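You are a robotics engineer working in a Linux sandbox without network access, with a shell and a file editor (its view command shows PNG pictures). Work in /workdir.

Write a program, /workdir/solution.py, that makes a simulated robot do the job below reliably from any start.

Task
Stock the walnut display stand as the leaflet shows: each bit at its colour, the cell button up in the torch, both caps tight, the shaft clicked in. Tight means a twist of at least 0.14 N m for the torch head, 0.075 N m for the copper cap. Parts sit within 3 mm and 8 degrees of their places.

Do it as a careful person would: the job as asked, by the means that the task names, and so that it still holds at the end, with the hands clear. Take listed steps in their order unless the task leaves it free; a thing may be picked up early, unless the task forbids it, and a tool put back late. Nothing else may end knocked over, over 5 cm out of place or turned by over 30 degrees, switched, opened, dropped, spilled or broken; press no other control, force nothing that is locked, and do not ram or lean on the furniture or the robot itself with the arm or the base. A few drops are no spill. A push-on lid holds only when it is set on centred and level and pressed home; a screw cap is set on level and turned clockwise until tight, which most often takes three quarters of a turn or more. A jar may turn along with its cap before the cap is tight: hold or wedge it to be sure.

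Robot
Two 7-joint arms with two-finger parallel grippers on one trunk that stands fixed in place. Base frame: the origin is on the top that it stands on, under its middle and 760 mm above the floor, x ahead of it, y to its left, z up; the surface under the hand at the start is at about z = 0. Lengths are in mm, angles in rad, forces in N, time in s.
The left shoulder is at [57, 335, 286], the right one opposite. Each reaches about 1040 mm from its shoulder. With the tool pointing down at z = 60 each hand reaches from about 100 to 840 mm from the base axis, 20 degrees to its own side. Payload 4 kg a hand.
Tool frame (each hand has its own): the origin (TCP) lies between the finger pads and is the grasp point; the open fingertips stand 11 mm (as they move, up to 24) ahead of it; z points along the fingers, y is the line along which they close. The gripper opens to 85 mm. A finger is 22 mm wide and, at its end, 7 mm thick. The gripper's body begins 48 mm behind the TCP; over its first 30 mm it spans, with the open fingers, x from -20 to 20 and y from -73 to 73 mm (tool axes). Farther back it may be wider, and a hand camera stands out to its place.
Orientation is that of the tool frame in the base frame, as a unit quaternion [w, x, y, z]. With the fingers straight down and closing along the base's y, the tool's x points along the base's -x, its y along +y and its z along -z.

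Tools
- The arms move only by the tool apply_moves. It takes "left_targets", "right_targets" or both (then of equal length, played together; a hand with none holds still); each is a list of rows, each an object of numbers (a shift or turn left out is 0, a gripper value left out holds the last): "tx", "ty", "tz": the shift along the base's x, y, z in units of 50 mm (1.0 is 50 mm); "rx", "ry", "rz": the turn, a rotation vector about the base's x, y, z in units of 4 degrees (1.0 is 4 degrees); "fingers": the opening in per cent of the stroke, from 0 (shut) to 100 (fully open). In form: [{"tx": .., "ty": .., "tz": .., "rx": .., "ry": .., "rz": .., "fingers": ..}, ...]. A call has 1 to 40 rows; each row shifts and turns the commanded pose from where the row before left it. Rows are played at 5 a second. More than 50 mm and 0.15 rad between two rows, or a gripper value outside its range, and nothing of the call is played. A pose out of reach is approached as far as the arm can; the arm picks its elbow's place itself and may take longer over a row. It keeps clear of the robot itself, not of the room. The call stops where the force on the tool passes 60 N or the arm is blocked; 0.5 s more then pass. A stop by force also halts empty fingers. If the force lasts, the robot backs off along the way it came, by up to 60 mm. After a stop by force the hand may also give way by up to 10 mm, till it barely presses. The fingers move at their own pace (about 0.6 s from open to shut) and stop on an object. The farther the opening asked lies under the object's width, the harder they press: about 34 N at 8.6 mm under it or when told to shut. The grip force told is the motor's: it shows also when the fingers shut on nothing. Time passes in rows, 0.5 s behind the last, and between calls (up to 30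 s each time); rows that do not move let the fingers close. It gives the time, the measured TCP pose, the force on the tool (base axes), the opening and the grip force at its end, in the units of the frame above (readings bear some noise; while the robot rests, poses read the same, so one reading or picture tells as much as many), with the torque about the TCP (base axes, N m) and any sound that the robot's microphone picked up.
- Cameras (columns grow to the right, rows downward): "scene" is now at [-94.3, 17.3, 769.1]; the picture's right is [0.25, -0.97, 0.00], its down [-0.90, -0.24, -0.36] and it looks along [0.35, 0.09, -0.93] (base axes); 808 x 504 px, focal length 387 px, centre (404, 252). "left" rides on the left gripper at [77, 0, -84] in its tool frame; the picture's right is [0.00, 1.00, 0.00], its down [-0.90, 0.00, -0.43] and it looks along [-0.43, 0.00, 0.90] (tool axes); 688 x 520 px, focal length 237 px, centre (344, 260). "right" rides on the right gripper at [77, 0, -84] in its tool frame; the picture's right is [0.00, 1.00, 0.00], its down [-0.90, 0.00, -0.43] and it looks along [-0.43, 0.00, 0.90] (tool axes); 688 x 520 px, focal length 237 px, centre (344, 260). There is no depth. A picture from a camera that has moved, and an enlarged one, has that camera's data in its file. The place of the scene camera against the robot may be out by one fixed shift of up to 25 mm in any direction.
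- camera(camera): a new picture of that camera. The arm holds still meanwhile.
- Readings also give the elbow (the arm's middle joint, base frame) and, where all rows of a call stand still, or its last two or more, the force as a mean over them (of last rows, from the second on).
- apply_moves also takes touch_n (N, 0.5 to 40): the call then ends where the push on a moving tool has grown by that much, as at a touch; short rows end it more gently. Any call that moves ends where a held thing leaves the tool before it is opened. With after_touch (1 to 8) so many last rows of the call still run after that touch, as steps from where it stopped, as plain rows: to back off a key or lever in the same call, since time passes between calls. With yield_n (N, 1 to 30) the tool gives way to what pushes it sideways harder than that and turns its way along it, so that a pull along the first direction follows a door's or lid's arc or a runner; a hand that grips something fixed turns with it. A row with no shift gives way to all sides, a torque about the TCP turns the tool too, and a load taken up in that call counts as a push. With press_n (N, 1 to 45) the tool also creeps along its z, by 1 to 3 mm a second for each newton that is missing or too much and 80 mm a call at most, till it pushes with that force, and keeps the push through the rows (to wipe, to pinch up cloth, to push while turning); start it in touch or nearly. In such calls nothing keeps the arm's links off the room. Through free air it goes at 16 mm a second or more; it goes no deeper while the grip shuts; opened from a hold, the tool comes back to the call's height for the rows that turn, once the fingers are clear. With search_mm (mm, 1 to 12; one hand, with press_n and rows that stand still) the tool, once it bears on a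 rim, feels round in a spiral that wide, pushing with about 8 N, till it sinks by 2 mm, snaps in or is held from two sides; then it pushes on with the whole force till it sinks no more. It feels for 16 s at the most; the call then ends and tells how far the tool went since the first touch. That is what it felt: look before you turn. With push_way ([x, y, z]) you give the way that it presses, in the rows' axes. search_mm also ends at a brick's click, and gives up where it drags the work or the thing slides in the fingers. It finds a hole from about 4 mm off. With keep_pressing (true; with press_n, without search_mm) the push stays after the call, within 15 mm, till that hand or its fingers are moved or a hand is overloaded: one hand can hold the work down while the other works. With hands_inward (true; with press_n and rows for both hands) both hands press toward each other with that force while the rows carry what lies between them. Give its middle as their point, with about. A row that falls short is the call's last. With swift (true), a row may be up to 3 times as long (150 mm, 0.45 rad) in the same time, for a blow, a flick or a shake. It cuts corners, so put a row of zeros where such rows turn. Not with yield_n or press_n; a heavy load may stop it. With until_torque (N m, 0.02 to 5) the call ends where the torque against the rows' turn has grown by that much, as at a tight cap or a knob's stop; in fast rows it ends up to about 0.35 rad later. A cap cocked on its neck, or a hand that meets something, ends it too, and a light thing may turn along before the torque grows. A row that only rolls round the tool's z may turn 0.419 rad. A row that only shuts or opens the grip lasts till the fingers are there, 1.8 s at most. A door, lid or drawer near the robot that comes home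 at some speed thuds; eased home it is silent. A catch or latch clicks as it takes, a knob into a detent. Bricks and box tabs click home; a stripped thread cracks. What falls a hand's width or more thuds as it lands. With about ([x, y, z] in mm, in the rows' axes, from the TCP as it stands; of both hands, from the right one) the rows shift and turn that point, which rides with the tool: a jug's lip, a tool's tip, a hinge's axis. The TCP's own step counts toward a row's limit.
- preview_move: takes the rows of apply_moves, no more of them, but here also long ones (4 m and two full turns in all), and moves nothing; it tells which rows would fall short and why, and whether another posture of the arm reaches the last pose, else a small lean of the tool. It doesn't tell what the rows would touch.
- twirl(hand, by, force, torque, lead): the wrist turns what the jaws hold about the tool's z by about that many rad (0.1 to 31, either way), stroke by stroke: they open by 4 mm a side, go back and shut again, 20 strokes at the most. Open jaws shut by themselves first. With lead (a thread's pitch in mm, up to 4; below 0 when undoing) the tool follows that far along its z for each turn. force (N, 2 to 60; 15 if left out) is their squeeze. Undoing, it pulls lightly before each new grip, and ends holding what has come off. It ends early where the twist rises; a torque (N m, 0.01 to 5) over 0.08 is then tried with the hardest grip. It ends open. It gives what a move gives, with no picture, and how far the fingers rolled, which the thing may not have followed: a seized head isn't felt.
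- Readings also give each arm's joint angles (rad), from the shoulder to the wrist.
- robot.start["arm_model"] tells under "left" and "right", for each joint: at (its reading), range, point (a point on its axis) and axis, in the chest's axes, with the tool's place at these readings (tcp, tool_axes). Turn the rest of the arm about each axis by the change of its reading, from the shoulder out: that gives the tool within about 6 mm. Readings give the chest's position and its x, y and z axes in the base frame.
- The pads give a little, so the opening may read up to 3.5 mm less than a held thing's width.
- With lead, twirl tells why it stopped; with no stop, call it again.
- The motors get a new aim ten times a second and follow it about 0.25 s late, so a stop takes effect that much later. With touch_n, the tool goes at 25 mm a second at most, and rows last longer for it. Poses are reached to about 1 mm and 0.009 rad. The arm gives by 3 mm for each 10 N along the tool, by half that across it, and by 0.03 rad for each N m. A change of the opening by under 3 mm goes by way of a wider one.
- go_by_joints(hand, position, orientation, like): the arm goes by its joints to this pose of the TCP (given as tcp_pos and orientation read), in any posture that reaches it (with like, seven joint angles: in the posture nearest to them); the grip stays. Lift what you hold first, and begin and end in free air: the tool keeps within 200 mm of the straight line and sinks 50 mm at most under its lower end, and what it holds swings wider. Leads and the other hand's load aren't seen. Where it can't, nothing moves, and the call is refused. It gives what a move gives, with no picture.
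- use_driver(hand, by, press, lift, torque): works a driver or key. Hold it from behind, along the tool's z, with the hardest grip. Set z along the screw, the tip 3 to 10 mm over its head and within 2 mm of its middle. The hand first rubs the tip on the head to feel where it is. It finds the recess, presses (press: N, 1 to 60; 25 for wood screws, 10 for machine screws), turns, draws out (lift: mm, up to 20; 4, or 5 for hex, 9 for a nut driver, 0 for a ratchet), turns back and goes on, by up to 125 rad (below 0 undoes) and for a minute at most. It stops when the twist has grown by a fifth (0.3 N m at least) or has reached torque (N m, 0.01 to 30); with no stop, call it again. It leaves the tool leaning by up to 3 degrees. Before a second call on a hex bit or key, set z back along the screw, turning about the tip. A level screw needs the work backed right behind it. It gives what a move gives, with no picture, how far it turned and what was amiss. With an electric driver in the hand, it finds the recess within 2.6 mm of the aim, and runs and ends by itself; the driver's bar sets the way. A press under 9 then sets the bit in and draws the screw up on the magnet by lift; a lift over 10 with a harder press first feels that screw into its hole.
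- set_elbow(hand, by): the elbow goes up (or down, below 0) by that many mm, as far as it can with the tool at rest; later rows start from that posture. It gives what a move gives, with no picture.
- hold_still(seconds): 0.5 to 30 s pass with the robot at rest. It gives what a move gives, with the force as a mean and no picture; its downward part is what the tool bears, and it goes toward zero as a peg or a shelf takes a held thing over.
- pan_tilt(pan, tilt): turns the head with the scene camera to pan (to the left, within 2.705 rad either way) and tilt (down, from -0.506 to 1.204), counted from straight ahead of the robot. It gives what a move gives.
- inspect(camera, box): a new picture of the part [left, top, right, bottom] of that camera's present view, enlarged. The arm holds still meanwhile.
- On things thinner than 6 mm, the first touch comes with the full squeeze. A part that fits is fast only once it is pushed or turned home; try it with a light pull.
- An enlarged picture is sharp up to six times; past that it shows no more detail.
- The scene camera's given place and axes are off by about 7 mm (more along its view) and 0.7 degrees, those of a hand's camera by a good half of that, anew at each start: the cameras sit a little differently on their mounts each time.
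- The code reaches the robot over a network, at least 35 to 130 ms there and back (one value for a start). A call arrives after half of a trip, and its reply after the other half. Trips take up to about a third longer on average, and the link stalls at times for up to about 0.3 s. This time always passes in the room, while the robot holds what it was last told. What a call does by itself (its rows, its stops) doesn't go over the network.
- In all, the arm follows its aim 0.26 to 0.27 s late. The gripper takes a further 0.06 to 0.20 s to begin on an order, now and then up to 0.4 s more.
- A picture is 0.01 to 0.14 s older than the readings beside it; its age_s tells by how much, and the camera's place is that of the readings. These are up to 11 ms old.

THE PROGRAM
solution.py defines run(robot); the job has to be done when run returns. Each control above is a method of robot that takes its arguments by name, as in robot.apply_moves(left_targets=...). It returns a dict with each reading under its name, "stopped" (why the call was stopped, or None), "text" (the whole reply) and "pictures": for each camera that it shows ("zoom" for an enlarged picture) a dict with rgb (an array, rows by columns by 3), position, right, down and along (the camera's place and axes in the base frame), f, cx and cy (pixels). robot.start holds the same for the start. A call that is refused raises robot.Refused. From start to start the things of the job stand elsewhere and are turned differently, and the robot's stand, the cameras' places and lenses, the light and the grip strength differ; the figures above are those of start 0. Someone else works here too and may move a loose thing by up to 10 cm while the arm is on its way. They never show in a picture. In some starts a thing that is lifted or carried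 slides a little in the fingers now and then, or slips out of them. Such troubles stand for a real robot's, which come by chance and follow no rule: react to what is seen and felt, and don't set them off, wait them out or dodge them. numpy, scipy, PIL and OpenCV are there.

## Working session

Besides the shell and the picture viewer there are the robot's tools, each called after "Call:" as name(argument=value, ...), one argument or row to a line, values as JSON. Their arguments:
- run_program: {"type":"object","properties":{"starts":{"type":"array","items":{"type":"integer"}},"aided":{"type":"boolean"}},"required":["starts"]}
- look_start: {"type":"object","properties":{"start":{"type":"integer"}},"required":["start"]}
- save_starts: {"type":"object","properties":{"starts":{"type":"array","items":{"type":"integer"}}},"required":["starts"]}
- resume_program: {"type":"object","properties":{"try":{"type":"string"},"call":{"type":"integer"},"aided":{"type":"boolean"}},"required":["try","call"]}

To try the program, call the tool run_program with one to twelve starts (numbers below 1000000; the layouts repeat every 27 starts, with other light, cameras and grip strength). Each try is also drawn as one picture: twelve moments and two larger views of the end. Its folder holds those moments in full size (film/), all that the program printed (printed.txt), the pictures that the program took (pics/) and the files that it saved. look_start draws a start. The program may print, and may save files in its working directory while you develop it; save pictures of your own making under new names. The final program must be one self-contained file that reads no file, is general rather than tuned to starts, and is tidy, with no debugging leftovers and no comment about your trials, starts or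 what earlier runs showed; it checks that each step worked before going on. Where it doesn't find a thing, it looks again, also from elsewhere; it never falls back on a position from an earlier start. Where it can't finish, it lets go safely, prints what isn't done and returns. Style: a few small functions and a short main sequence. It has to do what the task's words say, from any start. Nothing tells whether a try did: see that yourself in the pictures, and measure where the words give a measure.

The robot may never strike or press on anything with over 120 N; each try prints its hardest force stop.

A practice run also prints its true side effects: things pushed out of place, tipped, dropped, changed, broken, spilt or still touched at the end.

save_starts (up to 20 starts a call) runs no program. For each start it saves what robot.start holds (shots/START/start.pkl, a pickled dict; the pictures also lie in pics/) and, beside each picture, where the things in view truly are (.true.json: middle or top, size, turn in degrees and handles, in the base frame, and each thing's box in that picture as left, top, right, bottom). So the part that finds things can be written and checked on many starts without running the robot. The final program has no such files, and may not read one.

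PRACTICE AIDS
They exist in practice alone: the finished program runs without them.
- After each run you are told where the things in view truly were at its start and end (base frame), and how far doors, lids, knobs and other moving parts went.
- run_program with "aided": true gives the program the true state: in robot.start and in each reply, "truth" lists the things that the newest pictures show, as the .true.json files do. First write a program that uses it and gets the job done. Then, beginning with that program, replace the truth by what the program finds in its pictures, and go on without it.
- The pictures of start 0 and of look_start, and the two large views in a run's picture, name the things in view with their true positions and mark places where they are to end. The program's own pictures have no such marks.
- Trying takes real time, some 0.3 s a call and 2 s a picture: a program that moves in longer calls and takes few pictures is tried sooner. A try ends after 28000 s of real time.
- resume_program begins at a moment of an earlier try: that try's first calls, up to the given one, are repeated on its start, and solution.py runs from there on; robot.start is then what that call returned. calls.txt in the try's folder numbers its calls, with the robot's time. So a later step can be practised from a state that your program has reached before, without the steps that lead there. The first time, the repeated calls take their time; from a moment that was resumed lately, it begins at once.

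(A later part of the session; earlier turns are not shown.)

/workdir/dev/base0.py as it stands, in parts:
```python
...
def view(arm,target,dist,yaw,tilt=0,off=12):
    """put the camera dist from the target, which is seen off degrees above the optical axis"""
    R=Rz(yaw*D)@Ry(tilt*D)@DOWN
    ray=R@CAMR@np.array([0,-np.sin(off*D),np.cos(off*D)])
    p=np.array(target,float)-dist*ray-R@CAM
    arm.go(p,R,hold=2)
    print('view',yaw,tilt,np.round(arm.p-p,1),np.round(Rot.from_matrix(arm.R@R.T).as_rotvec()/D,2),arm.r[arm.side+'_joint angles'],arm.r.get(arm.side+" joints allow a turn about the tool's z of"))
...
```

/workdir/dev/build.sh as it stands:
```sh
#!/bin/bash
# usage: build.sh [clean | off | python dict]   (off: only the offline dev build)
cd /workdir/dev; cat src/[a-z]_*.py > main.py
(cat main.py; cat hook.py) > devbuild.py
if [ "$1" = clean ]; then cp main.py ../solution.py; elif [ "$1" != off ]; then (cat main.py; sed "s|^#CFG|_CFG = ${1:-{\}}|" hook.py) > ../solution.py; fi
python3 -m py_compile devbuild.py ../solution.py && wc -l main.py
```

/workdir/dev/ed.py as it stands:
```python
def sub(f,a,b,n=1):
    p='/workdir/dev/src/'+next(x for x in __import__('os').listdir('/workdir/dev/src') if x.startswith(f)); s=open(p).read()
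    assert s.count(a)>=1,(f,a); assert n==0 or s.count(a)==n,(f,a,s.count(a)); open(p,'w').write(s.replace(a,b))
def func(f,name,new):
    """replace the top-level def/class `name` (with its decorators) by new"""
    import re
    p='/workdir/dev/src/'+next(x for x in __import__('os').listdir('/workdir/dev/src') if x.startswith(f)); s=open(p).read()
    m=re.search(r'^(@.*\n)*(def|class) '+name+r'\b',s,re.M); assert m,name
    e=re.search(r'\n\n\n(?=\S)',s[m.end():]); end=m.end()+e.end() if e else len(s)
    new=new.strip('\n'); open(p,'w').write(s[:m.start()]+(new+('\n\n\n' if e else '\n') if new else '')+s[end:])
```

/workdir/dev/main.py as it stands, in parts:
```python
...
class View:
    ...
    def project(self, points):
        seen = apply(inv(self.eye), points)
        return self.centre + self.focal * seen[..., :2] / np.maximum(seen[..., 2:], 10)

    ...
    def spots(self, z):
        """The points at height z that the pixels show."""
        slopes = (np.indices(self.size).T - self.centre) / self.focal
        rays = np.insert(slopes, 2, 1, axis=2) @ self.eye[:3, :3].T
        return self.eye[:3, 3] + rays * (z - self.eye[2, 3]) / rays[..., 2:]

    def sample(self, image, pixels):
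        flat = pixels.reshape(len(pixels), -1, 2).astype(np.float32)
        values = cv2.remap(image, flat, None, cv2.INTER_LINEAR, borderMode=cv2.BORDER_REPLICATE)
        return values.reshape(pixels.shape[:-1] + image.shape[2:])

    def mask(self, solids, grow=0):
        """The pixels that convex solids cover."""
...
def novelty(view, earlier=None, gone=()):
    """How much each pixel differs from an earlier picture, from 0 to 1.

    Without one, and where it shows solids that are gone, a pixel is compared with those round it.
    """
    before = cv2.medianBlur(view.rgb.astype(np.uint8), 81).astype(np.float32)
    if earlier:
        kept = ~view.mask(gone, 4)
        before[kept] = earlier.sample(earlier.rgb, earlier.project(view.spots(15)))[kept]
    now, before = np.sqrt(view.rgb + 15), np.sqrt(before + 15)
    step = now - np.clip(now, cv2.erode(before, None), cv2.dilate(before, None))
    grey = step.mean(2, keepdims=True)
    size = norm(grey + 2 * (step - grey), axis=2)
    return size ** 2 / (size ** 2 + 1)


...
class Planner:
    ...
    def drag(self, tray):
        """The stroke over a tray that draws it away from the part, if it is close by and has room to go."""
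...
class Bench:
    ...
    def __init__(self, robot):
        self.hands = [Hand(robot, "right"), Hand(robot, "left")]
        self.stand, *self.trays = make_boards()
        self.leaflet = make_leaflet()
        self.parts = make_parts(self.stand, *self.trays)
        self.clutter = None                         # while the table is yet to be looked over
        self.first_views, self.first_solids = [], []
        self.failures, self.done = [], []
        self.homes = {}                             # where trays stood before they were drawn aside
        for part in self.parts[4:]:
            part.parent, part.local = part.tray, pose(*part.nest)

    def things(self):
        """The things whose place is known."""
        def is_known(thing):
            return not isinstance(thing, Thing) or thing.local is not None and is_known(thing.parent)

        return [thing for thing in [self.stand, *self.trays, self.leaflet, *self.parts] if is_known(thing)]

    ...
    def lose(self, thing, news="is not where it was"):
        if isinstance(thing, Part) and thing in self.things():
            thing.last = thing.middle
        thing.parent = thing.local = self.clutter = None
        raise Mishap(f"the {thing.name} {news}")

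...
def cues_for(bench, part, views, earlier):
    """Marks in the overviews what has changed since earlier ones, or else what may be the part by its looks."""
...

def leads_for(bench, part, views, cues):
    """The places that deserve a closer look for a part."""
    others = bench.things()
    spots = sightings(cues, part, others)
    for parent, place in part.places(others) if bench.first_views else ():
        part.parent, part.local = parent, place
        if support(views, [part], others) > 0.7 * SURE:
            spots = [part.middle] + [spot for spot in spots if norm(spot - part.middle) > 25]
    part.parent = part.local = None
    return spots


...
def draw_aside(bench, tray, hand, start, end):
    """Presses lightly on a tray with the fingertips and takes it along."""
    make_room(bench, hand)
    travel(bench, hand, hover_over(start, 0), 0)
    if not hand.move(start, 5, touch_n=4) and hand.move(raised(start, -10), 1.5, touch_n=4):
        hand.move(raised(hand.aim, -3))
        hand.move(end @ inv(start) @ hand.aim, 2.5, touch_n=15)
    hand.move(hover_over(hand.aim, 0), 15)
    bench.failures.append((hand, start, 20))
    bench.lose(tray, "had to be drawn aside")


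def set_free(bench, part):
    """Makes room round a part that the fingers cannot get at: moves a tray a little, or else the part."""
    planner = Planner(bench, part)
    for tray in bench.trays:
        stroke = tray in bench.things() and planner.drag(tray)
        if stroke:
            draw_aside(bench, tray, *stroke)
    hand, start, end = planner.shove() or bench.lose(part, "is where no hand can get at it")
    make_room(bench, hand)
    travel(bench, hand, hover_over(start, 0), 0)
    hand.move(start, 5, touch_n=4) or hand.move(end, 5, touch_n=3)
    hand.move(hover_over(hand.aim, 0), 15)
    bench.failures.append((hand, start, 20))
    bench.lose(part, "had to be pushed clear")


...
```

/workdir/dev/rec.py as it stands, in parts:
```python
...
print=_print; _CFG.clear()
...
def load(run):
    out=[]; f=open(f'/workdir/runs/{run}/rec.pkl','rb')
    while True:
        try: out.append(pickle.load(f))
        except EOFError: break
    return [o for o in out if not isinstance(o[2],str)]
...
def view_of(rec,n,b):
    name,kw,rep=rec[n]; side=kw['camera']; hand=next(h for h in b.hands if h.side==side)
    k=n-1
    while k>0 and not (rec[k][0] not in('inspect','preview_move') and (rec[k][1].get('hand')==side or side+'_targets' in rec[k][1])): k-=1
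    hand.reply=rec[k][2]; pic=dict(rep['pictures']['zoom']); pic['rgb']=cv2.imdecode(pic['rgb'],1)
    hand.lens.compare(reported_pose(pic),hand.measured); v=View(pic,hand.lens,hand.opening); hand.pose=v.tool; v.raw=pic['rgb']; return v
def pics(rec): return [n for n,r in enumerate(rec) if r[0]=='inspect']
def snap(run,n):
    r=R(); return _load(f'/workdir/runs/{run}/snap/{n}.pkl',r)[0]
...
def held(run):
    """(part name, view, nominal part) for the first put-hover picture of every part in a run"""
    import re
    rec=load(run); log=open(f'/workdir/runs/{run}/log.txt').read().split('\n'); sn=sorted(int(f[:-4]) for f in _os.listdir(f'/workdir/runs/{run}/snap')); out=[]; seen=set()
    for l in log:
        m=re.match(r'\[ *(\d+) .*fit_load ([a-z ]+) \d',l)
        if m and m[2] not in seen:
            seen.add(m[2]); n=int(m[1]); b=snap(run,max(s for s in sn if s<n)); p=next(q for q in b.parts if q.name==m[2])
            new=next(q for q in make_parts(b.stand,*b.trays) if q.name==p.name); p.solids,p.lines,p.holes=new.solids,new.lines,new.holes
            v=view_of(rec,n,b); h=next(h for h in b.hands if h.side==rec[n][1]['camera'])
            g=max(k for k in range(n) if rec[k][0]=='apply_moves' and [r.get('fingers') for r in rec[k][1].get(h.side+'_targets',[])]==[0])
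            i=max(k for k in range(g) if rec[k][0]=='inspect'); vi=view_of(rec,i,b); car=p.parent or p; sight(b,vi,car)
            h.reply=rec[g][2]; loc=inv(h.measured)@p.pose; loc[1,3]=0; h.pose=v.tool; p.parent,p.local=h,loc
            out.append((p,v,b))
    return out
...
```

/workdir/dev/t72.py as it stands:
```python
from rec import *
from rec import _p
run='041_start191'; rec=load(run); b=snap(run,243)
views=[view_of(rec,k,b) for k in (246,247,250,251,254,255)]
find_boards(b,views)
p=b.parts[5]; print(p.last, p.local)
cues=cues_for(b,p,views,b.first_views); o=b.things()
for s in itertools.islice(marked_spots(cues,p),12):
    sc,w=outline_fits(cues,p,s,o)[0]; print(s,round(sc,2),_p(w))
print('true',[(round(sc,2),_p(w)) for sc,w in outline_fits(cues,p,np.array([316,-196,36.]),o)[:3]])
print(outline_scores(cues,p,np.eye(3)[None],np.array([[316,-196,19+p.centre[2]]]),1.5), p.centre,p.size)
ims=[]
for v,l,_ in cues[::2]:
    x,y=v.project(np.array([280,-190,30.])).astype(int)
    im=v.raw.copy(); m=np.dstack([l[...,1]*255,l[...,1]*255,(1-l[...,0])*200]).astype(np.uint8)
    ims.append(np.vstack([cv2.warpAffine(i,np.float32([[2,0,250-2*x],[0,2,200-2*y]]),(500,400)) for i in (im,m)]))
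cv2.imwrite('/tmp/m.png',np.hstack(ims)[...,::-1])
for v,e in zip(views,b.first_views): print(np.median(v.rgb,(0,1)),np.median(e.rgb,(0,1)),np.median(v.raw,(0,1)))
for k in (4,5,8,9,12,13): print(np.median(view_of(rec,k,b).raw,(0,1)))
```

```bash
cd /workdir/dev; python3 - <<'E'
from ed import *
sub('b','''        kept = ~view.mask(gone, 4)
        before[kept] = earlier.sample(earlier.rgb, earlier.project(view.spots(15)))[kept]
''','''        kept, then = ~view.mask(gone, 4), earlier.sample(earlier.rgb, earlier.project(view.spots(15)))
        exposure = np.median((view.rgb + 1) / (then + 1), axis=(0, 1))
        before[kept] = exposure * then[kept]
''')
sub('e','''        self.failures, self.done = [], []
''','''        self.failures, self.done, self.drawn = [], [], []
''')
sub('e','''    bench.lose(tray, "had to be drawn aside")''','''    bench.drawn.append(tray)
    bench.lose(tray, "had to be drawn aside")''')
sub('e','''stroke = tray in bench.things() and planner.drag(tray)''','''stroke = tray in bench.things() and bench.drawn.count(tray) < 2 and planner.drag(tray)''')
E
./build.sh off; diff <(cat bak/src041/[a-z]_*.py) main.py; python3 t72.py | head -16
cat > t73.py <<'E'
from rec import *
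import re
for run in sys.argv[1:]:
    rec=load(run); log=open(f'/workdir/runs/{run}/log.txt').read().split('\n')
    for i,l in enumerate(log):
        m=re.match(r'\[ *(\d+) .*--- survey (.*)',l)
        if not m or int(m[1])<60 or 'slipped' not in log[i-1]: continue
        n=int(m[1]); b=snap(run,n); p=next(q for q in b.parts if q.name==m[2].strip() and q.local is None)
        views=[view_of(rec,k,b) for k in [k for k in pics(rec) if k>n][:6]]
        old=next(x for x in log[i:] if 'leads_for' in x); fin=next((x for x in log[i:] if 'settle '+p.name in x),'')
        new=np.round(leads_for(b,p,views,cues_for(b,p,views,b.first_views))).astype(int).tolist()
        print(run[-3:],n,p.name[-8:],'OLD',old[old.index('[',3):old.rindex(']')+1].replace(' ',''),'NEW',str(new).replace(' ',''),'AT',(re.findall(r'\((\S+)',fin) or [''])[0],flush=True)
E
R=($(ls ../runs | grep ^041_)); (timeout 70 python3 t73.py ${R[@]:0:5} > /tmp/a.txt 2>&1 &) ; timeout 70 python3 t73.py ${R[@]:5:5} > /tmp/b.txt 2>&1; sleep 1; cat /tmp/a.txt /tmp/b.txt | cut -c1-190 | head -40
```

```text
2195 main.py
854,855c854,856
<         kept = ~view.mask(gone, 4)
<         before[kept] = earlier.sample(earlier.rgb, earlier.project(view.spots(15)))[kept]
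---
>         kept, then = ~view.mask(gone, 4), earlier.sample(earlier.rgb, earlier.project(view.spots(15)))
>         exposure = np.median((view.rgb + 1) / (then + 1), axis=(0, 1))
>         before[kept] = exposure * then[kept]
1567c1568
<         self.failures, self.done = [], []
---
>         self.failures, self.done, self.drawn = [], [], []
1901a1903
>     bench.drawn.append(tray)
1909c1911
<         stroke = tray in bench.things() and planner.drag(tray)
---
>         stroke = tray in bench.things() and bench.drawn.count(tray) < 2 and planner.drag(tray)
[ 273.29 -158.73   33.75] None
[ 340 -152   43] 0.37 (337.7,-157.5,41.0 z>65 t157.3 r59)
[ 312 -200    3] 0.37 (315.3,-196.4,19.0 y30.6 t0.0)
[ 308 -204   35] 0.37 (315.3,-196.4,19.0 y162.0 t0.0)
[ 344 -148   11] 0.37 (342.1,-146.8,13.2 z>-118 t23.1 r-67)
[ 476 -180    3] 0.23 (471.9,-190.9,29.5 y-168.1 t180.0)
[312 -76  59] 0.21 (303.2,-73.2,51.6 z>29 t49.5 r-166)
[216  56  35] 0.18 (248.1,74.6,26.8 z>-60 t106.7 r-109)
[208  84  59] 0.18 (216.4,101.9,30.7 z>-51 t91.6 r-151)
[ 452 -280    3] 0.07 (467.7,-282.9,15.0 z>161 t90.0 r108)
[ 252 -180   19] 0.21 (259.6,-177.1,34.0 z>-149 t90.0 r-152)
[ 304 -148   19] 0.36 (340.9,-165.2,14.3 z>92 t60.6 r33)
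[ 464 -208   59] 0.23 (472.0,-190.7,0.0 y50.6 t0.0)
true [(np.float64(0.37), '(315.3,-196.5,19.0 y30.9 t0.0)'), (np.float64(0.36), '(315.1,-196.0,48.5 y60.1 t180.0)'), (np.float64(0.33), '(318.5,-212.2,34.0 z>114 t90.0 r-72)')]
[0.35] [ 0.    0.   14.75] [30.  30.  29.5]
[93.09 75.12 57.29] [76.94 63.78 48.19] [92. 75. 57.]
190 234 pry bar OLD [[304,-169,48],[347,-276,22]] NEW [[304,-169,48],[347,-279,26],[199,-220,55]] AT 304.3,-167.6,-2.0
190 302 bit rail OLD [[145,154,10]] NEW [[146,153,10]] AT 152.9,156.1,6.6
190 408 token OLD [[193,-257,19],[338,-323,19],[261,-235,27]] NEW [[215,-292,23]] AT 217.2,-291.0,23.8
191 87 r handle OLD [[398,307,38]] NEW [[398,307,38]] AT 397.7,307.7,0.0
191 139  capsule OLD [[267,-36,58]] NEW [[268,-36,58]] AT 267.4,-35.3,32.0
191 321 on shaft OLD [[237,195,6]] NEW [[236,195,6]] AT 267.9,199.1,3.0
199 121  capsule OLD [[242,-108,26]] NEW [[243,-109,26]] AT 242.8,-122.6,4.3
199 416 cell OLD [[321,45,9]] NEW [[320,45,9]] AT 315.3,15.4,9.0
199 516 rch head OLD [[251,-32,47]] NEW [[251,-32,47]] AT 250.4,-31.9,32.0
199 600 pen OLD [[277,-65,37]] NEW [[276,-65,37]] AT 287.7,-123.7,37.5
201 75 h barrel OLD [[386,-213,36]] NEW [[386,-213,36]] AT 386.0,-212.2,0.0
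201 163 cell OLD [[272,40,9]] NEW [[272,40,9]] AT 260.3,11.8,9.0
```

```bash
cd /workdir/dev; ./build.sh clean; awk 'length>120' ../solution.py | head; python3 -m pyflakes ../solution.py 2>&1 | head -5; cp -r src bak/src042; cp ../solution.py bak/solution042.py; grep -c "_CFG\|hook" ../solution.py
```

```text
2195 main.py
python3.13: No module named pyflakes
0
```

Call:
run_program(
  starts=[211,214,215,216,217,218,219,220,221,222,223,224],
  aided=false,
)

```text
start 211: the program ran to its end; ended at 1199 s after 508 calls; force stops 0; side effects: none; picture: runs/042_start211/film.png
truly, at the start (base frame, mm): walnut display stand middle [196.0, -147.0, 16.0], turned 151.0 degrees; torch barrel middle [329.0, -305.0, 41.0], turned -90.0 degrees; driver handle middle [272.0, 9.0, 39.0], turned -35.0 degrees; copper capsule middle [269.0, -401.0, 31.0], turned -90.0 degrees; pocket pen middle [315.0, -377.0, 65.0], turned -90.0 degrees; mini pry bar middle [335.0, -405.0, 55.0], turned -90.0 degrees; purple cell middle [412.0, -368.0, 33.0], turned -8.0 degrees; bit rail middle [207.0, 137.0, 27.0], turned -97.0 degrees; long red bit middle [248.0, 132.0, 30.0], turned -97.0 degrees; long orange bit middle [280.0, 85.0, 30.0], turned -97.0 degrees; long yellow bit middle [291.0, 169.0, 30.0], turned -97.0 degrees; long green bit middle [253.0, 174.0, 30.0], turned -97.0 degrees; long blue bit middle [286.0, 127.0, 30.0], turned -97.0 degrees; long white bit middle [243.0, 90.0, 30.0], turned -97.0 degrees; brass compass middle [217.0, -321.0, 28.0], turned -90.0 degrees; brass token middle [215.0, -392.0, 23.0], turned -90.0 degrees
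truly, at the end (base frame, mm): walnut display stand middle [196.0, -147.0, 16.0], turned 151.0 degrees; torch barrel middle [272.0, -221.0, 46.0], turned -31.0 degrees; driver handle middle [227.0, -196.0, 49.0], turned -29.0 degrees; copper capsule middle [183.0, -172.0, 36.0], turned -93.0 degrees; pocket pen middle [140.0, -149.0, 70.0], turned 16.0 degrees; mini pry bar middle [96.0, -124.0, 60.0], turned 151.0 degrees; purple cell middle [273.0, -221.0, 48.0], turned 47.0 degrees; bit rail middle [256.0, -149.0, 34.0], turned 151.0 degrees; long red bit middle [301.0, -176.0, 54.0], turned -58.0 degrees; long orange bit middle [283.0, -166.0, 54.0], turned -74.0 degrees; long yellow bit middle [264.0, -156.0, 54.0], turned 136.0 degrees; long green bit middle [246.0, -146.0, 54.0], turned -164.0 degrees; long blue bit middle [227.0, -136.0, 54.0], turned 151.0 degrees; long white bit middle [209.0, -126.0, 54.0], turned -89.0 degrees; brass compass middle [166.0, -101.0, 35.0], turned 151.0 degrees; brass token middle [118.0, -74.0, 40.0], turned 151.0 degrees
copper capsule: the copper capsule slipped out of the fingers
green bit: the green bit slipped out of the fingers
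The stand is stocked.

start 214: the program ran to its end; ended at 958 s after 445 calls; force stops 0; side effects: none; picture: runs/042_start214/film.png
truly, at the start (base frame, mm): walnut display stand middle [237.0, 134.0, 16.0], turned -107.0 degrees; torch barrel middle [390.0, -117.0, 36.0], turned 64.0 degrees; driver handle middle [459.0, 437.0, 39.0], turned -23.0 degrees; copper capsule middle [184.0, -192.0, 26.0], turned -19.0 degrees; pocket pen middle [315.0, -127.0, 65.0], turned -90.0 degrees; mini pry bar middle [335.0, -155.0, 55.0], turned -90.0 degrees; purple cell middle [434.0, -99.0, 33.0], turned 25.0 degrees; bit rail middle [193.0, 387.0, 27.0], turned -90.0 degrees; long red bit middle [234.0, 387.0, 30.0], turned -90.0 degrees; long orange bit middle [271.0, 344.0, 30.0], turned -90.0 degrees; long yellow bit middle [272.0, 428.0, 30.0], turned -90.0 degrees; long green bit middle [234.0, 429.0, 30.0], turned -90.0 degrees; long blue bit middle [272.0, 386.0, 30.0], turned -90.0 degrees; long white bit middle [233.0, 345.0, 30.0], turned -90.0 degrees; brass compass middle [217.0, -71.0, 28.0], turned -90.0 degrees; brass token middle [215.0, -142.0, 23.0], turned -90.0 degrees
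truly, at the end (base frame, mm): walnut display stand middle [237.0, 134.0, 16.0], turned -107.0 degrees; torch barrel middle [293.0, 224.0, 46.0], turned 72.0 degrees; driver handle middle [278.0, 173.0, 49.0], turned 14.0 degrees; copper capsule middle [264.0, 126.0, 36.0], turned 8.0 degrees; pocket pen middle [250.0, 80.0, 70.0], turned -92.0 degrees; mini pry bar middle [235.0, 31.0, 60.0], turned -107.0 degrees; bit rail middle [227.0, 194.0, 34.0], turned -107.0 degrees; long red bit middle [245.0, 243.0, 54.0], turned -137.0 degrees; long orange bit middle [238.0, 223.0, 54.0], turned 118.0 degrees; long yellow bit middle [233.0, 203.0, 54.0], turned 178.0 degrees; long green bit middle [226.0, 183.0, 54.0], turned -167.0 degrees; long blue bit middle [220.0, 163.0, 54.0], turned 132.0 degrees; long white bit middle [214.0, 143.0, 54.0], turned 118.0 degrees; brass compass middle [197.0, 95.0, 35.0], turned -107.0 degrees; brass token middle [181.0, 42.0, 40.0], turned -107.0 degrees; torch head middle [293.0, 224.0, 89.0], turned -138.0 degrees
copper cap: the copper cap was missed by the fingers
The stand is stocked.

start 215: the program ran to its end; ended at 971 s after 449 calls; force stops 0; side effects: none; picture: runs/042_start215/film.png
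truly, at the start (base frame, mm): walnut display stand middle [202.0, 36.0, 16.0], turned -64.0 degrees; torch barrel middle [327.0, -152.0, 41.0], turned -88.0 degrees; driver handle middle [375.0, 313.0, 39.0], turned 23.0 degrees; copper capsule middle [271.0, -251.0, 31.0], turned -88.0 degrees; pocket pen middle [316.0, -225.0, 65.0], turned -88.0 degrees; mini pry bar middle [337.0, -252.0, 55.0], turned -88.0 degrees; purple cell middle [454.0, -219.0, 33.0], turned -62.0 degrees; bit rail middle [190.0, 274.0, 27.0], turned -84.0 degrees; long red bit middle [231.0, 278.0, 30.0], turned -84.0 degrees; long orange bit middle [273.0, 241.0, 30.0], turned -84.0 degrees; long yellow bit middle [264.0, 324.0, 30.0], turned -84.0 degrees; long green bit middle [227.0, 320.0, 30.0], turned -84.0 degrees; long blue bit middle [269.0, 282.0, 30.0], turned -84.0 degrees; long white bit middle [235.0, 237.0, 30.0], turned -84.0 degrees; brass compass middle [216.0, -173.0, 28.0], turned -88.0 degrees; brass token middle [217.0, -244.0, 23.0], turned -88.0 degrees
truly, at the end (base frame, mm): walnut display stand middle [202.0, 36.0, 16.0], turned -64.0 degrees; torch barrel middle [181.0, 140.0, 46.0], turned -66.0 degrees; driver handle middle [204.0, 94.0, 49.0], turned -64.0 degrees; copper capsule middle [227.0, 48.0, 36.0], turned -128.0 degrees; pocket pen middle [248.0, 5.0, 70.0], turned -45.0 degrees; mini pry bar middle [272.0, -41.0, 60.0], turned -64.0 degrees; bit rail middle [153.0, 72.0, 34.0], turned -64.0 degrees; long red bit middle [132.0, 120.0, 54.0], turned -170.0 degrees; long orange bit middle [141.0, 101.0, 54.0], turned -16.0 degrees; long yellow bit middle [151.0, 82.0, 54.0], turned -139.0 degrees; long green bit middle [160.0, 64.0, 54.0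], turned -123.0 degrees; long blue bit middle [179.0, 26.0, 54.0], turned -123.0 degrees; long white bit middle [170.0, 45.0, 54.0], turned -124.0 degrees; brass compass middle [200.0, -19.0, 35.0], turned -64.0 degrees; brass token middle [223.0, -70.0, 40.0], turned -64.0 degrees; torch head middle [181.0, 140.0, 89.0], turned -81.0 degrees
orange bit: the orange bit slipped out of the fingers
The stand is stocked.

start 216: the program ran to its end; ended at 962 s after 491 calls; force stops 0; side effects: none; picture: runs/042_start216/film.png
truly, at the start (base frame, mm): walnut display stand middle [248.0, 17.0, 16.0], turned -93.0 degrees; torch barrel middle [329.0, -155.0, 41.0], turned -90.0 degrees; driver handle middle [313.0, 297.0, 44.0], turned -80.0 degrees; copper capsule middle [247.0, -290.0, 26.0], turned 109.0 degrees; pocket pen middle [315.0, -227.0, 65.0], turned -90.0 degrees; mini pry bar middle [335.0, -255.0, 55.0], turned -90.0 degrees; purple cell middle [477.0, -236.0, 33.0], turned 121.0 degrees; bit rail middle [198.0, 244.0, 27.0], turned -80.0 degrees; long red bit middle [238.0, 251.0, 30.0], turned -80.0 degrees; long orange bit middle [283.0, 217.0, 30.0], turned -80.0 degrees; long yellow bit middle [268.0, 299.0, 30.0], turned -80.0 degrees; long green bit middle [231.0, 293.0, 30.0], turned -80.0 degrees; long blue bit middle [275.0, 258.0, 30.0], turned -80.0 degrees; long white bit middle [245.0, 210.0, 30.0], turned -80.0 degrees; brass compass middle [217.0, -171.0, 28.0], turned -90.0 degrees; brass token middle [215.0, -242.0, 23.0], turned -90.0 degrees
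truly, at the end (base frame, mm): walnut display stand middle [248.0, 17.0, 16.0], turned -93.0 degrees; driver handle middle [278.0, 66.0, 49.0], turned -153.0 degrees; copper capsule middle [276.0, 16.0, 36.0], turned 82.0 degrees; pocket pen middle [273.0, -33.0, 70.0], turned -63.0 degrees; mini pry bar middle [271.0, -85.0, 60.0], turned -93.0 degrees; bit rail middle [223.0, 72.0, 34.0], turned -93.0 degrees; long orange bit middle [227.0, 103.0, 54.0], turned 117.0 degrees; long yellow bit middle [227.0, 83.0, 54.0], turned -108.0 degrees; long blue bit middle [224.0, 40.0, 54.0], turned 146.0 degrees; long white bit middle [223.0, 20.0, 54.0], turned -152.0 degrees; brass compass middle [218.0, -30.0, 35.0], turned -93.0 degrees; brass token middle [215.0, -86.0, 40.0], turned -93.0 degrees; extension shaft middle [278.0, 66.0, 104.0], turned -93.0 degrees; copper cap middle [276.0, 16.0, 63.0], turned -112.0 degrees; screw test block middle [280.0, -550.0, 10.0], turned -84.0 degrees; magnetic bit handle middle [294.0, -435.0, 11.0], turned 1.0 degrees
The stand is stocked.

start 217: the program ran to its end; ended at 951 s after 498 calls; force stops 0; side effects: none; picture: runs/042_start217/film.png
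truly, at the start (base frame, mm): walnut display stand middle [259.0, -15.0, 16.0], turned -87.0 degrees; torch barrel middle [513.0, -258.0, 36.0], turned 36.0 degrees; driver handle middle [470.0, 262.0, 39.0], turned -86.0 degrees; copper capsule middle [241.0, -339.0, 26.0], turned -19.0 degrees; pocket pen middle [315.0, -277.0, 65.0], turned -90.0 degrees; mini pry bar middle [335.0, -305.0, 55.0], turned -90.0 degrees; purple cell middle [331.0, -245.0, 38.0], turned -90.0 degrees; bit rail middle [192.0, 235.0, 27.0], turned -89.0 degrees; long red bit middle [233.0, 236.0, 30.0], turned -89.0 degrees; long orange bit middle [272.0, 194.0, 30.0], turned -89.0 degrees; long yellow bit middle [270.0, 278.0, 30.0], turned -89.0 degrees; long green bit middle [232.0, 278.0, 30.0], turned -89.0 degrees; long blue bit middle [271.0, 236.0, 30.0], turned -89.0 degrees; long white bit middle [234.0, 194.0, 30.0], turned -89.0 degrees; brass compass middle [217.0, -221.0, 28.0], turned -90.0 degrees; brass token middle [215.0, -292.0, 23.0], turned -90.0 degrees
truly, at the end (base frame, mm): walnut display stand middle [259.0, -15.0, 16.0], turned -87.0 degrees; torch barrel middle [281.0, 88.0, 46.0], turned -148.0 degrees; driver handle middle [283.0, 36.0, 49.0], turned 93.0 degrees; pocket pen middle [291.0, -60.0, 70.0], turned -57.0 degrees; mini pry bar middle [292.0, -113.0, 60.0], turned -87.0 degrees; purple cell middle [281.0, 89.0, 48.0], turned -62.0 degrees; bit rail middle [229.0, 38.0, 34.0], turned -87.0 degrees; long red bit middle [228.0, 91.0, 54.0], turned -72.0 degrees; long orange bit middle [229.0, 69.0, 54.0], turned 123.0 degrees; long yellow bit middle [231.0, 48.0, 54.0], turned -102.0 degrees; long green bit middle [232.0, 27.0, 54.0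], turned -147.0 degrees; long blue bit middle [233.0, 7.0, 54.0], turned 153.0 degrees; long white bit middle [233.0, -14.0, 54.0], turned -147.0 degrees; brass compass middle [235.0, -65.0, 35.0], turned -87.0 degrees; brass token middle [237.0, -119.0, 40.0], turned -87.0 degrees; torch head middle [281.0, 88.0, 89.0], turned -87.0 degrees
copper cap: the copper cap was missed by the fingers
The stand is stocked.

start 218: the program ran to its end; ended at 940 s after 445 calls; force stops 0; side effects: none; picture: runs/042_start218/film.png
truly, at the start (base frame, mm): walnut display stand middle [211.0, 44.0, 16.0], turned -51.0 degrees; torch barrel middle [329.0, -155.0, 41.0], turned -90.0 degrees; driver handle middle [397.0, 307.0, 39.0], turned 92.0 degrees; copper capsule middle [467.0, -270.0, 26.0], turned 179.0 degrees; pocket pen middle [315.0, -227.0, 65.0], turned -90.0 degrees; mini pry bar middle [335.0, -255.0, 55.0], turned -90.0 degrees; purple cell middle [471.0, -192.0, 33.0], turned -8.0 degrees; bit rail middle [210.0, 275.0, 27.0], turned -90.0 degrees; long red bit middle [251.0, 275.0, 30.0], turned -90.0 degrees; long orange bit middle [289.0, 233.0, 30.0], turned -90.0 degrees; long yellow bit middle [289.0, 317.0, 30.0], turned -90.0 degrees; long green bit middle [251.0, 317.0, 30.0], turned -90.0 degrees; long blue bit middle [289.0, 275.0, 30.0], turned -90.0 degrees; long white bit middle [251.0, 233.0, 30.0], turned -90.0 degrees; brass compass middle [217.0, -171.0, 28.0], turned -90.0 degrees; brass token middle [215.0, -242.0, 23.0], turned -90.0 degrees
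truly, at the end (base frame, mm): walnut display stand middle [211.0, 44.0, 16.0], turned -51.0 degrees; torch barrel middle [168.0, 140.0, 46.0], turned -54.0 degrees; driver handle middle [201.0, 100.0, 49.0], turned -51.0 degrees; copper capsule middle [233.0, 61.0, 36.0], turned -177.0 degrees; pocket pen middle [263.0, 24.0, 70.0], turned -51.0 degrees; mini pry bar middle [296.0, -17.0, 60.0], turned -51.0 degrees; bit rail middle [155.0, 69.0, 34.0], turned -51.0 degrees; brass compass middle [219.0, -11.0, 35.0], turned -52.0 degrees; brass token middle [255.0, -55.0, 40.0], turned -51.0 degrees; torch head middle [168.0, 140.0, 89.0], turned -84.0 degrees; extension shaft middle [201.0, 100.0, 104.0], turned -110.0 degrees; copper cap middle [233.0, 61.0, 63.0], turned -102.0 degrees; screw test block middle [280.0, -550.0, 10.0], turned -84.0 degrees; tin lid middle [470.0, -550.0, 57.0], turned -90.0 degrees; magnetic bit handle middle [294.0, -435.0, 11.0], turned 1.0 degrees; steel parts dish middle [360.0, 455.0, 21.0], turned -90.0 degrees
compass: the compass slipped out of the fingers
The stand is stocked.

start 219: the program ran to its end; ended at 989 s after 468 calls; force stops 0; side effects: none; picture: runs/042_start219/film.png
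truly, at the start (base frame, mm): walnut display stand middle [186.0, -81.0, 16.0], turned -95.0 degrees; torch barrel middle [307.0, -58.0, 36.0], turned -167.0 degrees; driver handle middle [372.0, 197.0, 11.0], turned 51.0 degrees; copper capsule middle [185.0, -390.0, 26.0], turned -118.0 degrees; pocket pen middle [315.0, -327.0, 65.0], turned -90.0 degrees; mini pry bar middle [335.0, -355.0, 55.0], turned -90.0 degrees; purple cell middle [408.0, -303.0, 33.0], turned -98.0 degrees; bit rail middle [197.0, 145.0, 27.0], turned -82.0 degrees; long red bit middle [237.0, 150.0, 30.0], turned -82.0 degrees; long orange bit middle [280.0, 114.0, 30.0], turned -82.0 degrees; long yellow bit middle [269.0, 197.0, 30.0], turned -82.0 degrees; long green bit middle [232.0, 192.0, 30.0], turned -82.0 degrees; long blue bit middle [275.0, 155.0, 30.0], turned -82.0 degrees; long white bit middle [243.0, 109.0, 30.0], turned -82.0 degrees; brass compass middle [217.0, -271.0, 28.0], turned -90.0 degrees; brass token middle [215.0, -342.0, 23.0], turned -90.0 degrees
truly, at the end (base frame, mm): walnut display stand middle [186.0, -81.0, 16.0], turned -95.0 degrees; torch barrel middle [223.0, 18.0, 46.0], turned -157.0 degrees; driver handle middle [218.0, -34.0, 49.0], turned 85.0 degrees; copper capsule middle [214.0, -83.0, 36.0], turned -160.0 degrees; pocket pen middle [211.0, -130.0, 70.0], turned -16.0 degrees; mini pry bar middle [205.0, -183.0, 60.0], turned -95.0 degrees; purple cell middle [223.0, 18.0, 48.0], turned -44.0 degrees; bit rail middle [164.0, -24.0, 34.0], turned -95.0 degrees; long red bit middle [171.0, 28.0, 54.0], turned -81.0 degrees; long orange bit middle [169.0, 8.0, 54.0], turned -125.0 degrees; long yellow bit middle [168.0, -14.0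, 54.0], turned -110.0 degrees; long green bit middle [165.0, -35.0, 54.0], turned -155.0 degrees; long blue bit middle [164.0, -56.0, 54.0], turned -95.0 degrees; long white bit middle [163.0, -77.0, 54.0], turned -95.0 degrees; brass compass middle [155.0, -125.0, 35.0], turned -95.0 degrees; brass token middle [150.0, -182.0, 40.0], turned -95.0 degrees
driver handle: the driver handle slipped out of the fingers
The stand is stocked.

start 220: the program ran to its end; ended at 909 s after 448 calls; force stops 0; side effects: none; picture: runs/042_start220/film.png
truly, at the start (base frame, mm): walnut display stand middle [249.0, -80.0, 16.0], turned -86.0 degrees; torch barrel middle [398.0, -318.0, 36.0], turned 71.0 degrees; driver handle middle [477.0, 194.0, 39.0], turned 162.0 degrees; copper capsule middle [356.0, -389.0, 26.0], turned -178.0 degrees; pocket pen middle [315.0, -327.0, 65.0], turned -90.0 degrees; mini pry bar middle [335.0, -355.0, 55.0], turned -90.0 degrees; purple cell middle [331.0, -295.0, 38.0], turned -90.0 degrees; bit rail middle [186.0, 164.0, 27.0], turned -84.0 degrees; long red bit middle [227.0, 168.0, 30.0], turned -84.0 degrees; long orange bit middle [269.0, 130.0, 30.0], turned -84.0 degrees; long yellow bit middle [260.0, 214.0, 30.0], turned -84.0 degrees; long green bit middle [223.0, 210.0, 30.0], turned -84.0 degrees; long blue bit middle [264.0, 172.0, 30.0], turned -84.0 degrees; long white bit middle [231.0, 126.0, 30.0], turned -84.0 degrees; brass compass middle [217.0, -271.0, 28.0], turned -90.0 degrees; brass token middle [215.0, -342.0, 23.0], turned -90.0 degrees
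truly, at the end (base frame, mm): walnut display stand middle [249.0, -80.0, 16.0], turned -86.0 degrees; torch barrel middle [270.0, 24.0, 46.0], turned 91.0 degrees; driver handle middle [273.0, -27.0, 49.0], turned -26.0 degrees; copper capsule middle [277.0, -78.0, 36.0], turned -150.0 degrees; pocket pen middle [279.0, -127.0, 70.0], turned -56.0 degrees; mini pry bar middle [284.0, -178.0, 60.0], turned -86.0 degrees; purple cell middle [269.0, 24.0, 48.0], turned -61.0 degrees; bit rail middle [219.0, -27.0, 34.0], turned -86.0 degrees; long red bit middle [217.0, 25.0, 54.0], turned -73.0 degrees; long orange bit middle [219.0, 4.0, 54.0], turned 125.0 degrees; long yellow bit middle [221.0, -17.0, 54.0], turned -101.0 degrees; long green bit middle [223.0, -38.0, 54.0], turned -146.0 degrees; long blue bit middle [224.0, -59.0, 54.0], turned -88.0 degrees; long white bit middle [225.0, -79.0, 54.0], turned -146.0 degrees; brass compass middle [226.0, -130.0, 35.0], turned -86.0 degrees; brass token middle [229.0, -183.0, 40.0], turned -86.0 degrees
pen: the pen is not where it was
The stand is stocked.

start 221: the program ran to its end; ended at 1177 s after 516 calls; force stops 0; side effects: none; picture: runs/042_start221/film.png
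truly, at the start (base frame, mm): walnut display stand middle [195.0, -11.0, 16.0], turned 118.0 degrees; torch barrel middle [338.0, 121.0, 36.0], turned -64.0 degrees; driver handle middle [375.0, 262.0, 39.0], turned -124.0 degrees; copper capsule middle [449.0, -319.0, 26.0], turned -72.0 degrees; pocket pen middle [314.0, -276.0, 65.0], turned -89.0 degrees; mini pry bar middle [335.0, -304.0, 55.0], turned -89.0 degrees; purple cell middle [389.0, -252.0, 33.0], turned 162.0 degrees; bit rail middle [203.0, 226.0, 27.0], turned -87.0 degrees; long red bit middle [244.0, 228.0, 30.0], turned -87.0 degrees; long orange bit middle [284.0, 188.0, 30.0], turned -87.0 degrees; long yellow bit middle [280.0, 272.0, 30.0], turned -87.0 degrees; long green bit middle [242.0, 270.0, 30.0], turned -87.0 degrees; long blue bit middle [282.0, 230.0, 30.0], turned -87.0 degrees; long white bit middle [246.0, 186.0, 30.0], turned -87.0 degrees; brass compass middle [215.0, -222.0, 28.0], turned -89.0 degrees; brass token middle [214.0, -292.0, 23.0], turned -89.0 degrees
truly, at the end (base frame, mm): walnut display stand middle [195.0, -11.0, 16.0], turned 118.0 degrees; torch barrel middle [219.0, -114.0, 46.0], turned -64.0 degrees; driver handle middle [194.0, -68.0, 49.0], turned -122.0 degrees; copper capsule middle [170.0, -25.0, 36.0], turned -65.0 degrees; pocket pen middle [148.0, 17.0, 70.0], turned -31.0 degrees; mini pry bar middle [123.0, 63.0, 60.0], turned 118.0 degrees; purple cell middle [219.0, -114.0, 48.0], turned -102.0 degrees; bit rail middle [244.0, -46.0, 34.0], turned 118.0 degrees; long red bit middle [267.0, -94.0, 54.0], turned -92.0 degrees; long orange bit middle [257.0, -75.0, 54.0], turned 61.0 degrees; long yellow bit middle [247.0, -57.0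, 54.0], turned -60.0 degrees; long green bit middle [237.0, -39.0, 54.0], turned -122.0 degrees; long blue bit middle [227.0, -20.0, 54.0], turned -122.0 degrees; long white bit middle [218.0, -1.0, 54.0], turned -122.0 degrees; brass compass middle [195.0, 44.0, 35.0], turned 119.0 degrees; brass token middle [169.0, 93.0, 40.0], turned 119.0 degrees
extension shaft: the extension shaft slipped out of the fingers
Not seen so far: extension shaft
Not seen so far: extension shaft
Not seen so far: extension shaft
token: the token slipped out of the fingers
Not done: extension shaft

start 222: the program ran to its end; ended at 917 s after 437 calls; force stops 0; side effects: none; picture: runs/042_start222/film.png
truly, at the start (base frame, mm): walnut display stand middle [260.0, 78.0, 16.0], turned -99.0 degrees; torch barrel middle [400.0, -178.0, 36.0], turned -88.0 degrees; driver handle middle [498.0, 349.0, 39.0], turned -54.0 degrees; copper capsule middle [156.0, -191.0, 9.0], turned -114.0 degrees; pocket pen middle [315.0, -177.0, 65.0], turned -90.0 degrees; mini pry bar middle [335.0, -205.0, 55.0], turned -89.0 degrees; purple cell middle [433.0, -137.0, 33.0], turned 6.0 degrees; bit rail middle [188.0, 307.0, 27.0], turned -89.0 degrees; long red bit middle [229.0, 307.0, 30.0], turned -89.0 degrees; long orange bit middle [268.0, 266.0, 30.0], turned -89.0 degrees; long yellow bit middle [266.0, 350.0, 30.0], turned -89.0 degrees; long green bit middle [228.0, 349.0, 30.0], turned -89.0 degrees; long blue bit middle [267.0, 308.0, 30.0], turned -89.0 degrees; long white bit middle [230.0, 265.0, 30.0], turned -89.0 degrees; brass compass middle [217.0, -121.0, 28.0], turned -90.0 degrees; brass token middle [215.0, -191.0, 23.0], turned -90.0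 degrees
truly, at the end (base frame, mm): walnut display stand middle [260.0, 78.0, 16.0], turned -99.0 degrees; torch barrel middle [304.0, 175.0, 46.0], turned -41.0 degrees; driver handle middle [295.0, 123.0, 49.0], turned 141.0 degrees; copper capsule middle [287.0, 74.0, 36.0], turned 16.0 degrees; pocket pen middle [280.0, 27.0, 70.0], turned -69.0 degrees; mini pry bar middle [272.0, -25.0, 60.0], turned -99.0 degrees; bit rail middle [242.0, 135.0, 34.0], turned -99.0 degrees; long red bit middle [253.0, 186.0, 54.0], turned -85.0 degrees; long orange bit middle [250.0, 166.0, 54.0], turned 110.0 degrees; long yellow bit middle [246.0, 145.0, 54.0], turned 126.0 degrees; long green bit middle [243.0, 124.0, 54.0], turned -159.0 degrees; long blue bit middle [240.0, 104.0, 54.0], turned 141.0 degrees; long white bit middle [237.0, 83.0, 54.0], turned -159.0 degrees; brass compass middle [226.0, 35.0, 35.0], turned -100.0 degrees; brass token middle [216.0, -18.0, 40.0], turned -99.0 degrees; torch head middle [304.0, 175.0, 89.0], turned -116.0 degrees
The stand is stocked.

start 223: the program ran to its end; ended at 929 s after 448 calls; force stops 0; side effects: none; picture: runs/042_start223/film.png
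truly, at the start (base frame, mm): walnut display stand middle [258.0, 1.0, 16.0], turned -88.0 degrees; torch barrel middle [329.0, -205.0, 41.0], turned -90.0 degrees; driver handle middle [418.0, 290.0, 39.0], turned 12.0 degrees; copper capsule middle [314.0, -339.0, 26.0], turned -142.0 degrees; pocket pen middle [315.0, -277.0, 65.0], turned -90.0 degrees; mini pry bar middle [335.0, -305.0, 55.0], turned -90.0 degrees; purple cell middle [460.0, -249.0, 33.0], turned 135.0 degrees; bit rail middle [185.0, 232.0, 27.0], turned -92.0 degrees; long red bit middle [225.0, 231.0, 30.0], turned -92.0 degrees; long orange bit middle [262.0, 187.0, 30.0], turned -92.0 degrees; long yellow bit middle [265.0, 271.0, 30.0], turned -92.0 degrees; long green bit middle [227.0, 273.0, 30.0], turned -92.0 degrees; long blue bit middle [263.0, 229.0, 30.0], turned -92.0 degrees; long white bit middle [224.0, 189.0, 30.0], turned -92.0 degrees; brass compass middle [217.0, -221.0, 28.0], turned -90.0 degrees; brass token middle [215.0, -292.0, 23.0], turned -90.0 degrees
truly, at the end (base frame, mm): walnut display stand middle [258.0, 1.0, 16.0], turned -88.0 degrees; torch barrel middle [282.0, 104.0, 46.0], turned -89.0 degrees; driver handle middle [285.0, 53.0, 49.0], turned 32.0 degrees; copper capsule middle [286.0, 2.0, 36.0], turned -92.0 degrees; pocket pen middle [288.0, -46.0, 70.0], turned -57.0 degrees; mini pry bar middle [290.0, -98.0, 60.0], turned -87.0 degrees; bit rail middle [229.0, 54.0, 34.0], turned -88.0 degrees; long red bit middle [229.0, 106.0, 54.0], turned -177.0 degrees; long orange bit middle [230.0, 85.0, 54.0], turned 123.0 degrees; long yellow bit middle [231.0, 64.0, 54.0], turned -177.0 degrees; long green bit middle [232.0, 44.0, 54.0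], turned -148.0 degrees; long blue bit middle [232.0, 23.0, 54.0], turned 153.0 degrees; long white bit middle [233.0, 2.0, 54.0], turned -148.0 degrees; brass compass middle [233.0, -48.0, 35.0], turned -87.0 degrees; brass token middle [236.0, -104.0, 40.0], turned -87.0 degrees; torch head middle [282.0, 104.0, 89.0], turned -83.0 degrees
torch head: the torch head was missed by the fingers
The stand is stocked.

start 224: the program ran to its end; ended at 938 s after 493 calls; force stops 0; side effects: none; picture: runs/042_start224/film.png
truly, at the start (base frame, mm): walnut display stand middle [250.0, 46.0, 16.0], turned -95.0 degrees; torch barrel middle [329.0, -155.0, 41.0], turned -90.0 degrees; driver handle middle [352.0, 72.0, 39.0], turned 0.0 degrees; copper capsule middle [253.0, -290.0, 26.0], turned 71.0 degrees; pocket pen middle [315.0, -227.0, 65.0], turned -90.0 degrees; mini pry bar middle [335.0, -255.0, 55.0], turned -90.0 degrees; purple cell middle [371.0, -195.0, 33.0], turned 134.0 degrees; bit rail middle [195.0, 273.0, 27.0], turned -88.0 degrees; long red bit middle [236.0, 275.0, 30.0], turned -88.0 degrees; long orange bit middle [275.0, 234.0, 30.0], turned -88.0 degrees; long yellow bit middle [272.0, 318.0, 30.0], turned -88.0 degrees; long green bit middle [234.0, 317.0, 30.0], turned -88.0 degrees; long blue bit middle [274.0, 276.0, 30.0], turned -88.0 degrees; long white bit middle [237.0, 233.0, 30.0], turned -88.0 degrees; brass compass middle [217.0, -171.0, 28.0], turned -90.0 degrees; brass token middle [215.0, -242.0, 23.0], turned -90.0 degrees
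truly, at the end (base frame, mm): walnut display stand middle [250.0, 46.0, 16.0], turned -95.0 degrees; torch barrel middle [287.0, 145.0, 46.0], turned -98.0 degrees; driver handle middle [283.0, 94.0, 49.0], turned 85.0 degrees; copper capsule middle [278.0, 44.0, 36.0], turned 80.0 degrees; pocket pen middle [274.0, -3.0, 70.0], turned -63.0 degrees; mini pry bar middle [270.0, -56.0, 60.0], turned -95.0 degrees; purple cell middle [287.0, 145.0, 48.0], turned 159.0 degrees; bit rail middle [229.0, 103.0, 34.0], turned -95.0 degrees; long red bit middle [236.0, 155.0, 54.0], turned -81.0 degrees; long orange bit middle [234.0, 134.0, 54.0], turned 115.0 degrees; long yellow bit middle [232.0, 114.0, 54.0], turned -110.0 degrees; long green bit middle [231.0, 93.0, 54.0], turned -154.0 degrees; long blue bit middle [229.0, 72.0, 54.0], turned 146.0 degrees; long white bit middle [227.0, 51.0, 54.0], turned -154.0 degrees; brass compass middle [220.0, 1.0, 35.0], turned -95.0 degrees; brass token middle [214.0, -55.0, 40.0], turned -95.0 degrees
The stand is stocked.
```

```bash
cd /workdir/dev; ls ../runs/042_start215 ../runs/042_start215/pics | head -20; ls ../runs/042_start215/pics | wc -l; grep -n "def dot_colour" -B16 -A32 src/b_vision.py; grep -n "def match_bits" -A22 src/e_job.py; grep -n "inspect" ../runs/042_start215/calls.txt | cut -c1-90 | sed -n '50,75p'
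```

```text
../runs/042_start215:
calls.txt
film
film.png
pics
printed.txt
solution.py

../runs/042_start215/pics:
000_left.json
000_left.png
000_right.json
000_right.png
000_scene.json
000_scene.png
003_zoom.json
003_zoom.png
004_zoom.json
004_zoom.png
008_zoom.json
202
599-    points = np.vstack([ring(radius, 72) for radius in range(2, 11)])
600-    red, green, _ = view.sample(view.rgb, view.project(apply(compass.pose, level(points, 16.5)))).T
601-    halves = [points[half] @ [1, 1j] for half in (green < 0.55 * red, red < 0.45 * np.median(red))]
602-    if not all(15 < len(half) < 150 for half in halves):
603-        return 0
604-    turn = np.angle((halves[0].mean() - halves[1].mean()) * np.exp(-1j * NEEDLE * DEG)) / DEG
605-    return turn if abs(turn) > 5 or compass.parent is None else 0
606-
607-
608-def side_colour(view, part):
609-    """The colour of the side of a part's first solid that faces the camera, as a point in a plane."""
610-    centre = apply(part.pose, part.solids[0].mean(0))
611-    toward = unit((view.eye[:3, 3] - centre) * [1, 1, 0])
612-    return spot_colour(view, centre + toward * part.size[1] / 2 + np.outer(np.arange(-6, 3), [0, 0, 1]))
613-
614-
615:def dot_colour(view, rail, x):
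616-    """The same for the bright dot beside one of the rail's holes."""
617-    points = apply(rail.pose, level(np.mgrid[-7:8, -2:3].reshape(2, -1).T, 16, x, -6))
618-    return spot_colour(view, points[np.argsort(-view.sample(view.rgb, view.project(points)).max(1))[:15]])
619-
620-
621-def spot_colour(view, points):
622-    hue, saturation, _ = view.sample(colours(view), view.project(points)).T
623-    tint = np.minimum(saturation / 0.3, 1) * np.exp(1j * hue * DEG)
624-    return np.median(tint.real) + 1j * np.median(tint.imag)
625-
626-
300:def match_bits(bench, rail):
301-    """Gives each bit the hole in the rail whose dot has its colour."""
302-    view = look_down(bench, rail.middle)
303-    check_place(bench, view, rail)
304-    reconsider(bench, view, rail)
305-    if rail.parent is not rail.holder:
306-        raise Mishap("the bit rail is the wrong way round")
307-    dots = np.array([dot_colour(view, rail, x) for x, _ in RAIL_HOLES])
308-    bits = [part for part in bench.parts if part.holder is rail]
309-    view = look_down(bench, apply(rail.tray.pose, (0, -3, 30)))
310-    if not sight(bench, view, rail.tray):
311-        bench.lose(rail.tray)
312-    bands = [side_colour(view, bit) for bit in bits]
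313-    seen = [support([view], [bit], bench.things()) for bit in bits]
314-    misfit = np.abs(np.subtract.outer(dots, bands)) - np.outer(1 - np.abs(dots), seen)
315-    places = [(bit.nest, bit.parent, bit.local) for bit in bits]
316-    for bit, dot, k in zip(bits, dots, linear_sum_assignment(misfit)[1]):
317-        bit.nest, bit.parent, bit.local = places[k]
318-        bit.colour = (np.angle(dot) / DEG, 20, 0.2) if abs(dot) > 0.5 else None
319-
320-
321-# ---------------------------------------------------------------- the steps
322-
229:229 584.9 s inspect
234:234 593.3 s inspect
239:239 599.4 s inspect
245:245 609.6 s inspect
253:253 621.4 s inspect
256:256 630.8 s inspect
260:260 642.7 s inspect
265:265 649.2 s inspect
273:273 665.2 s inspect
278:278 673.8 s inspect
283:283 677.5 s inspect
293:293 703.2 s inspect
294:294 703.4 s inspect
297:297 709.4 s inspect
298:298 709.5 s inspect
301:301 715.6 s inspect
302:302 715.8 s inspect
305:305 745.6 s inspect
306:306 745.8 s inspect
307:307 746.0 s inspect
310:310 751.2 s inspect
311:311 751.4 s inspect
314:314 761.1 s inspect
315:315 761.2 s inspect
316:316 761.4 s inspect
319:319 774.8 s inspect
```

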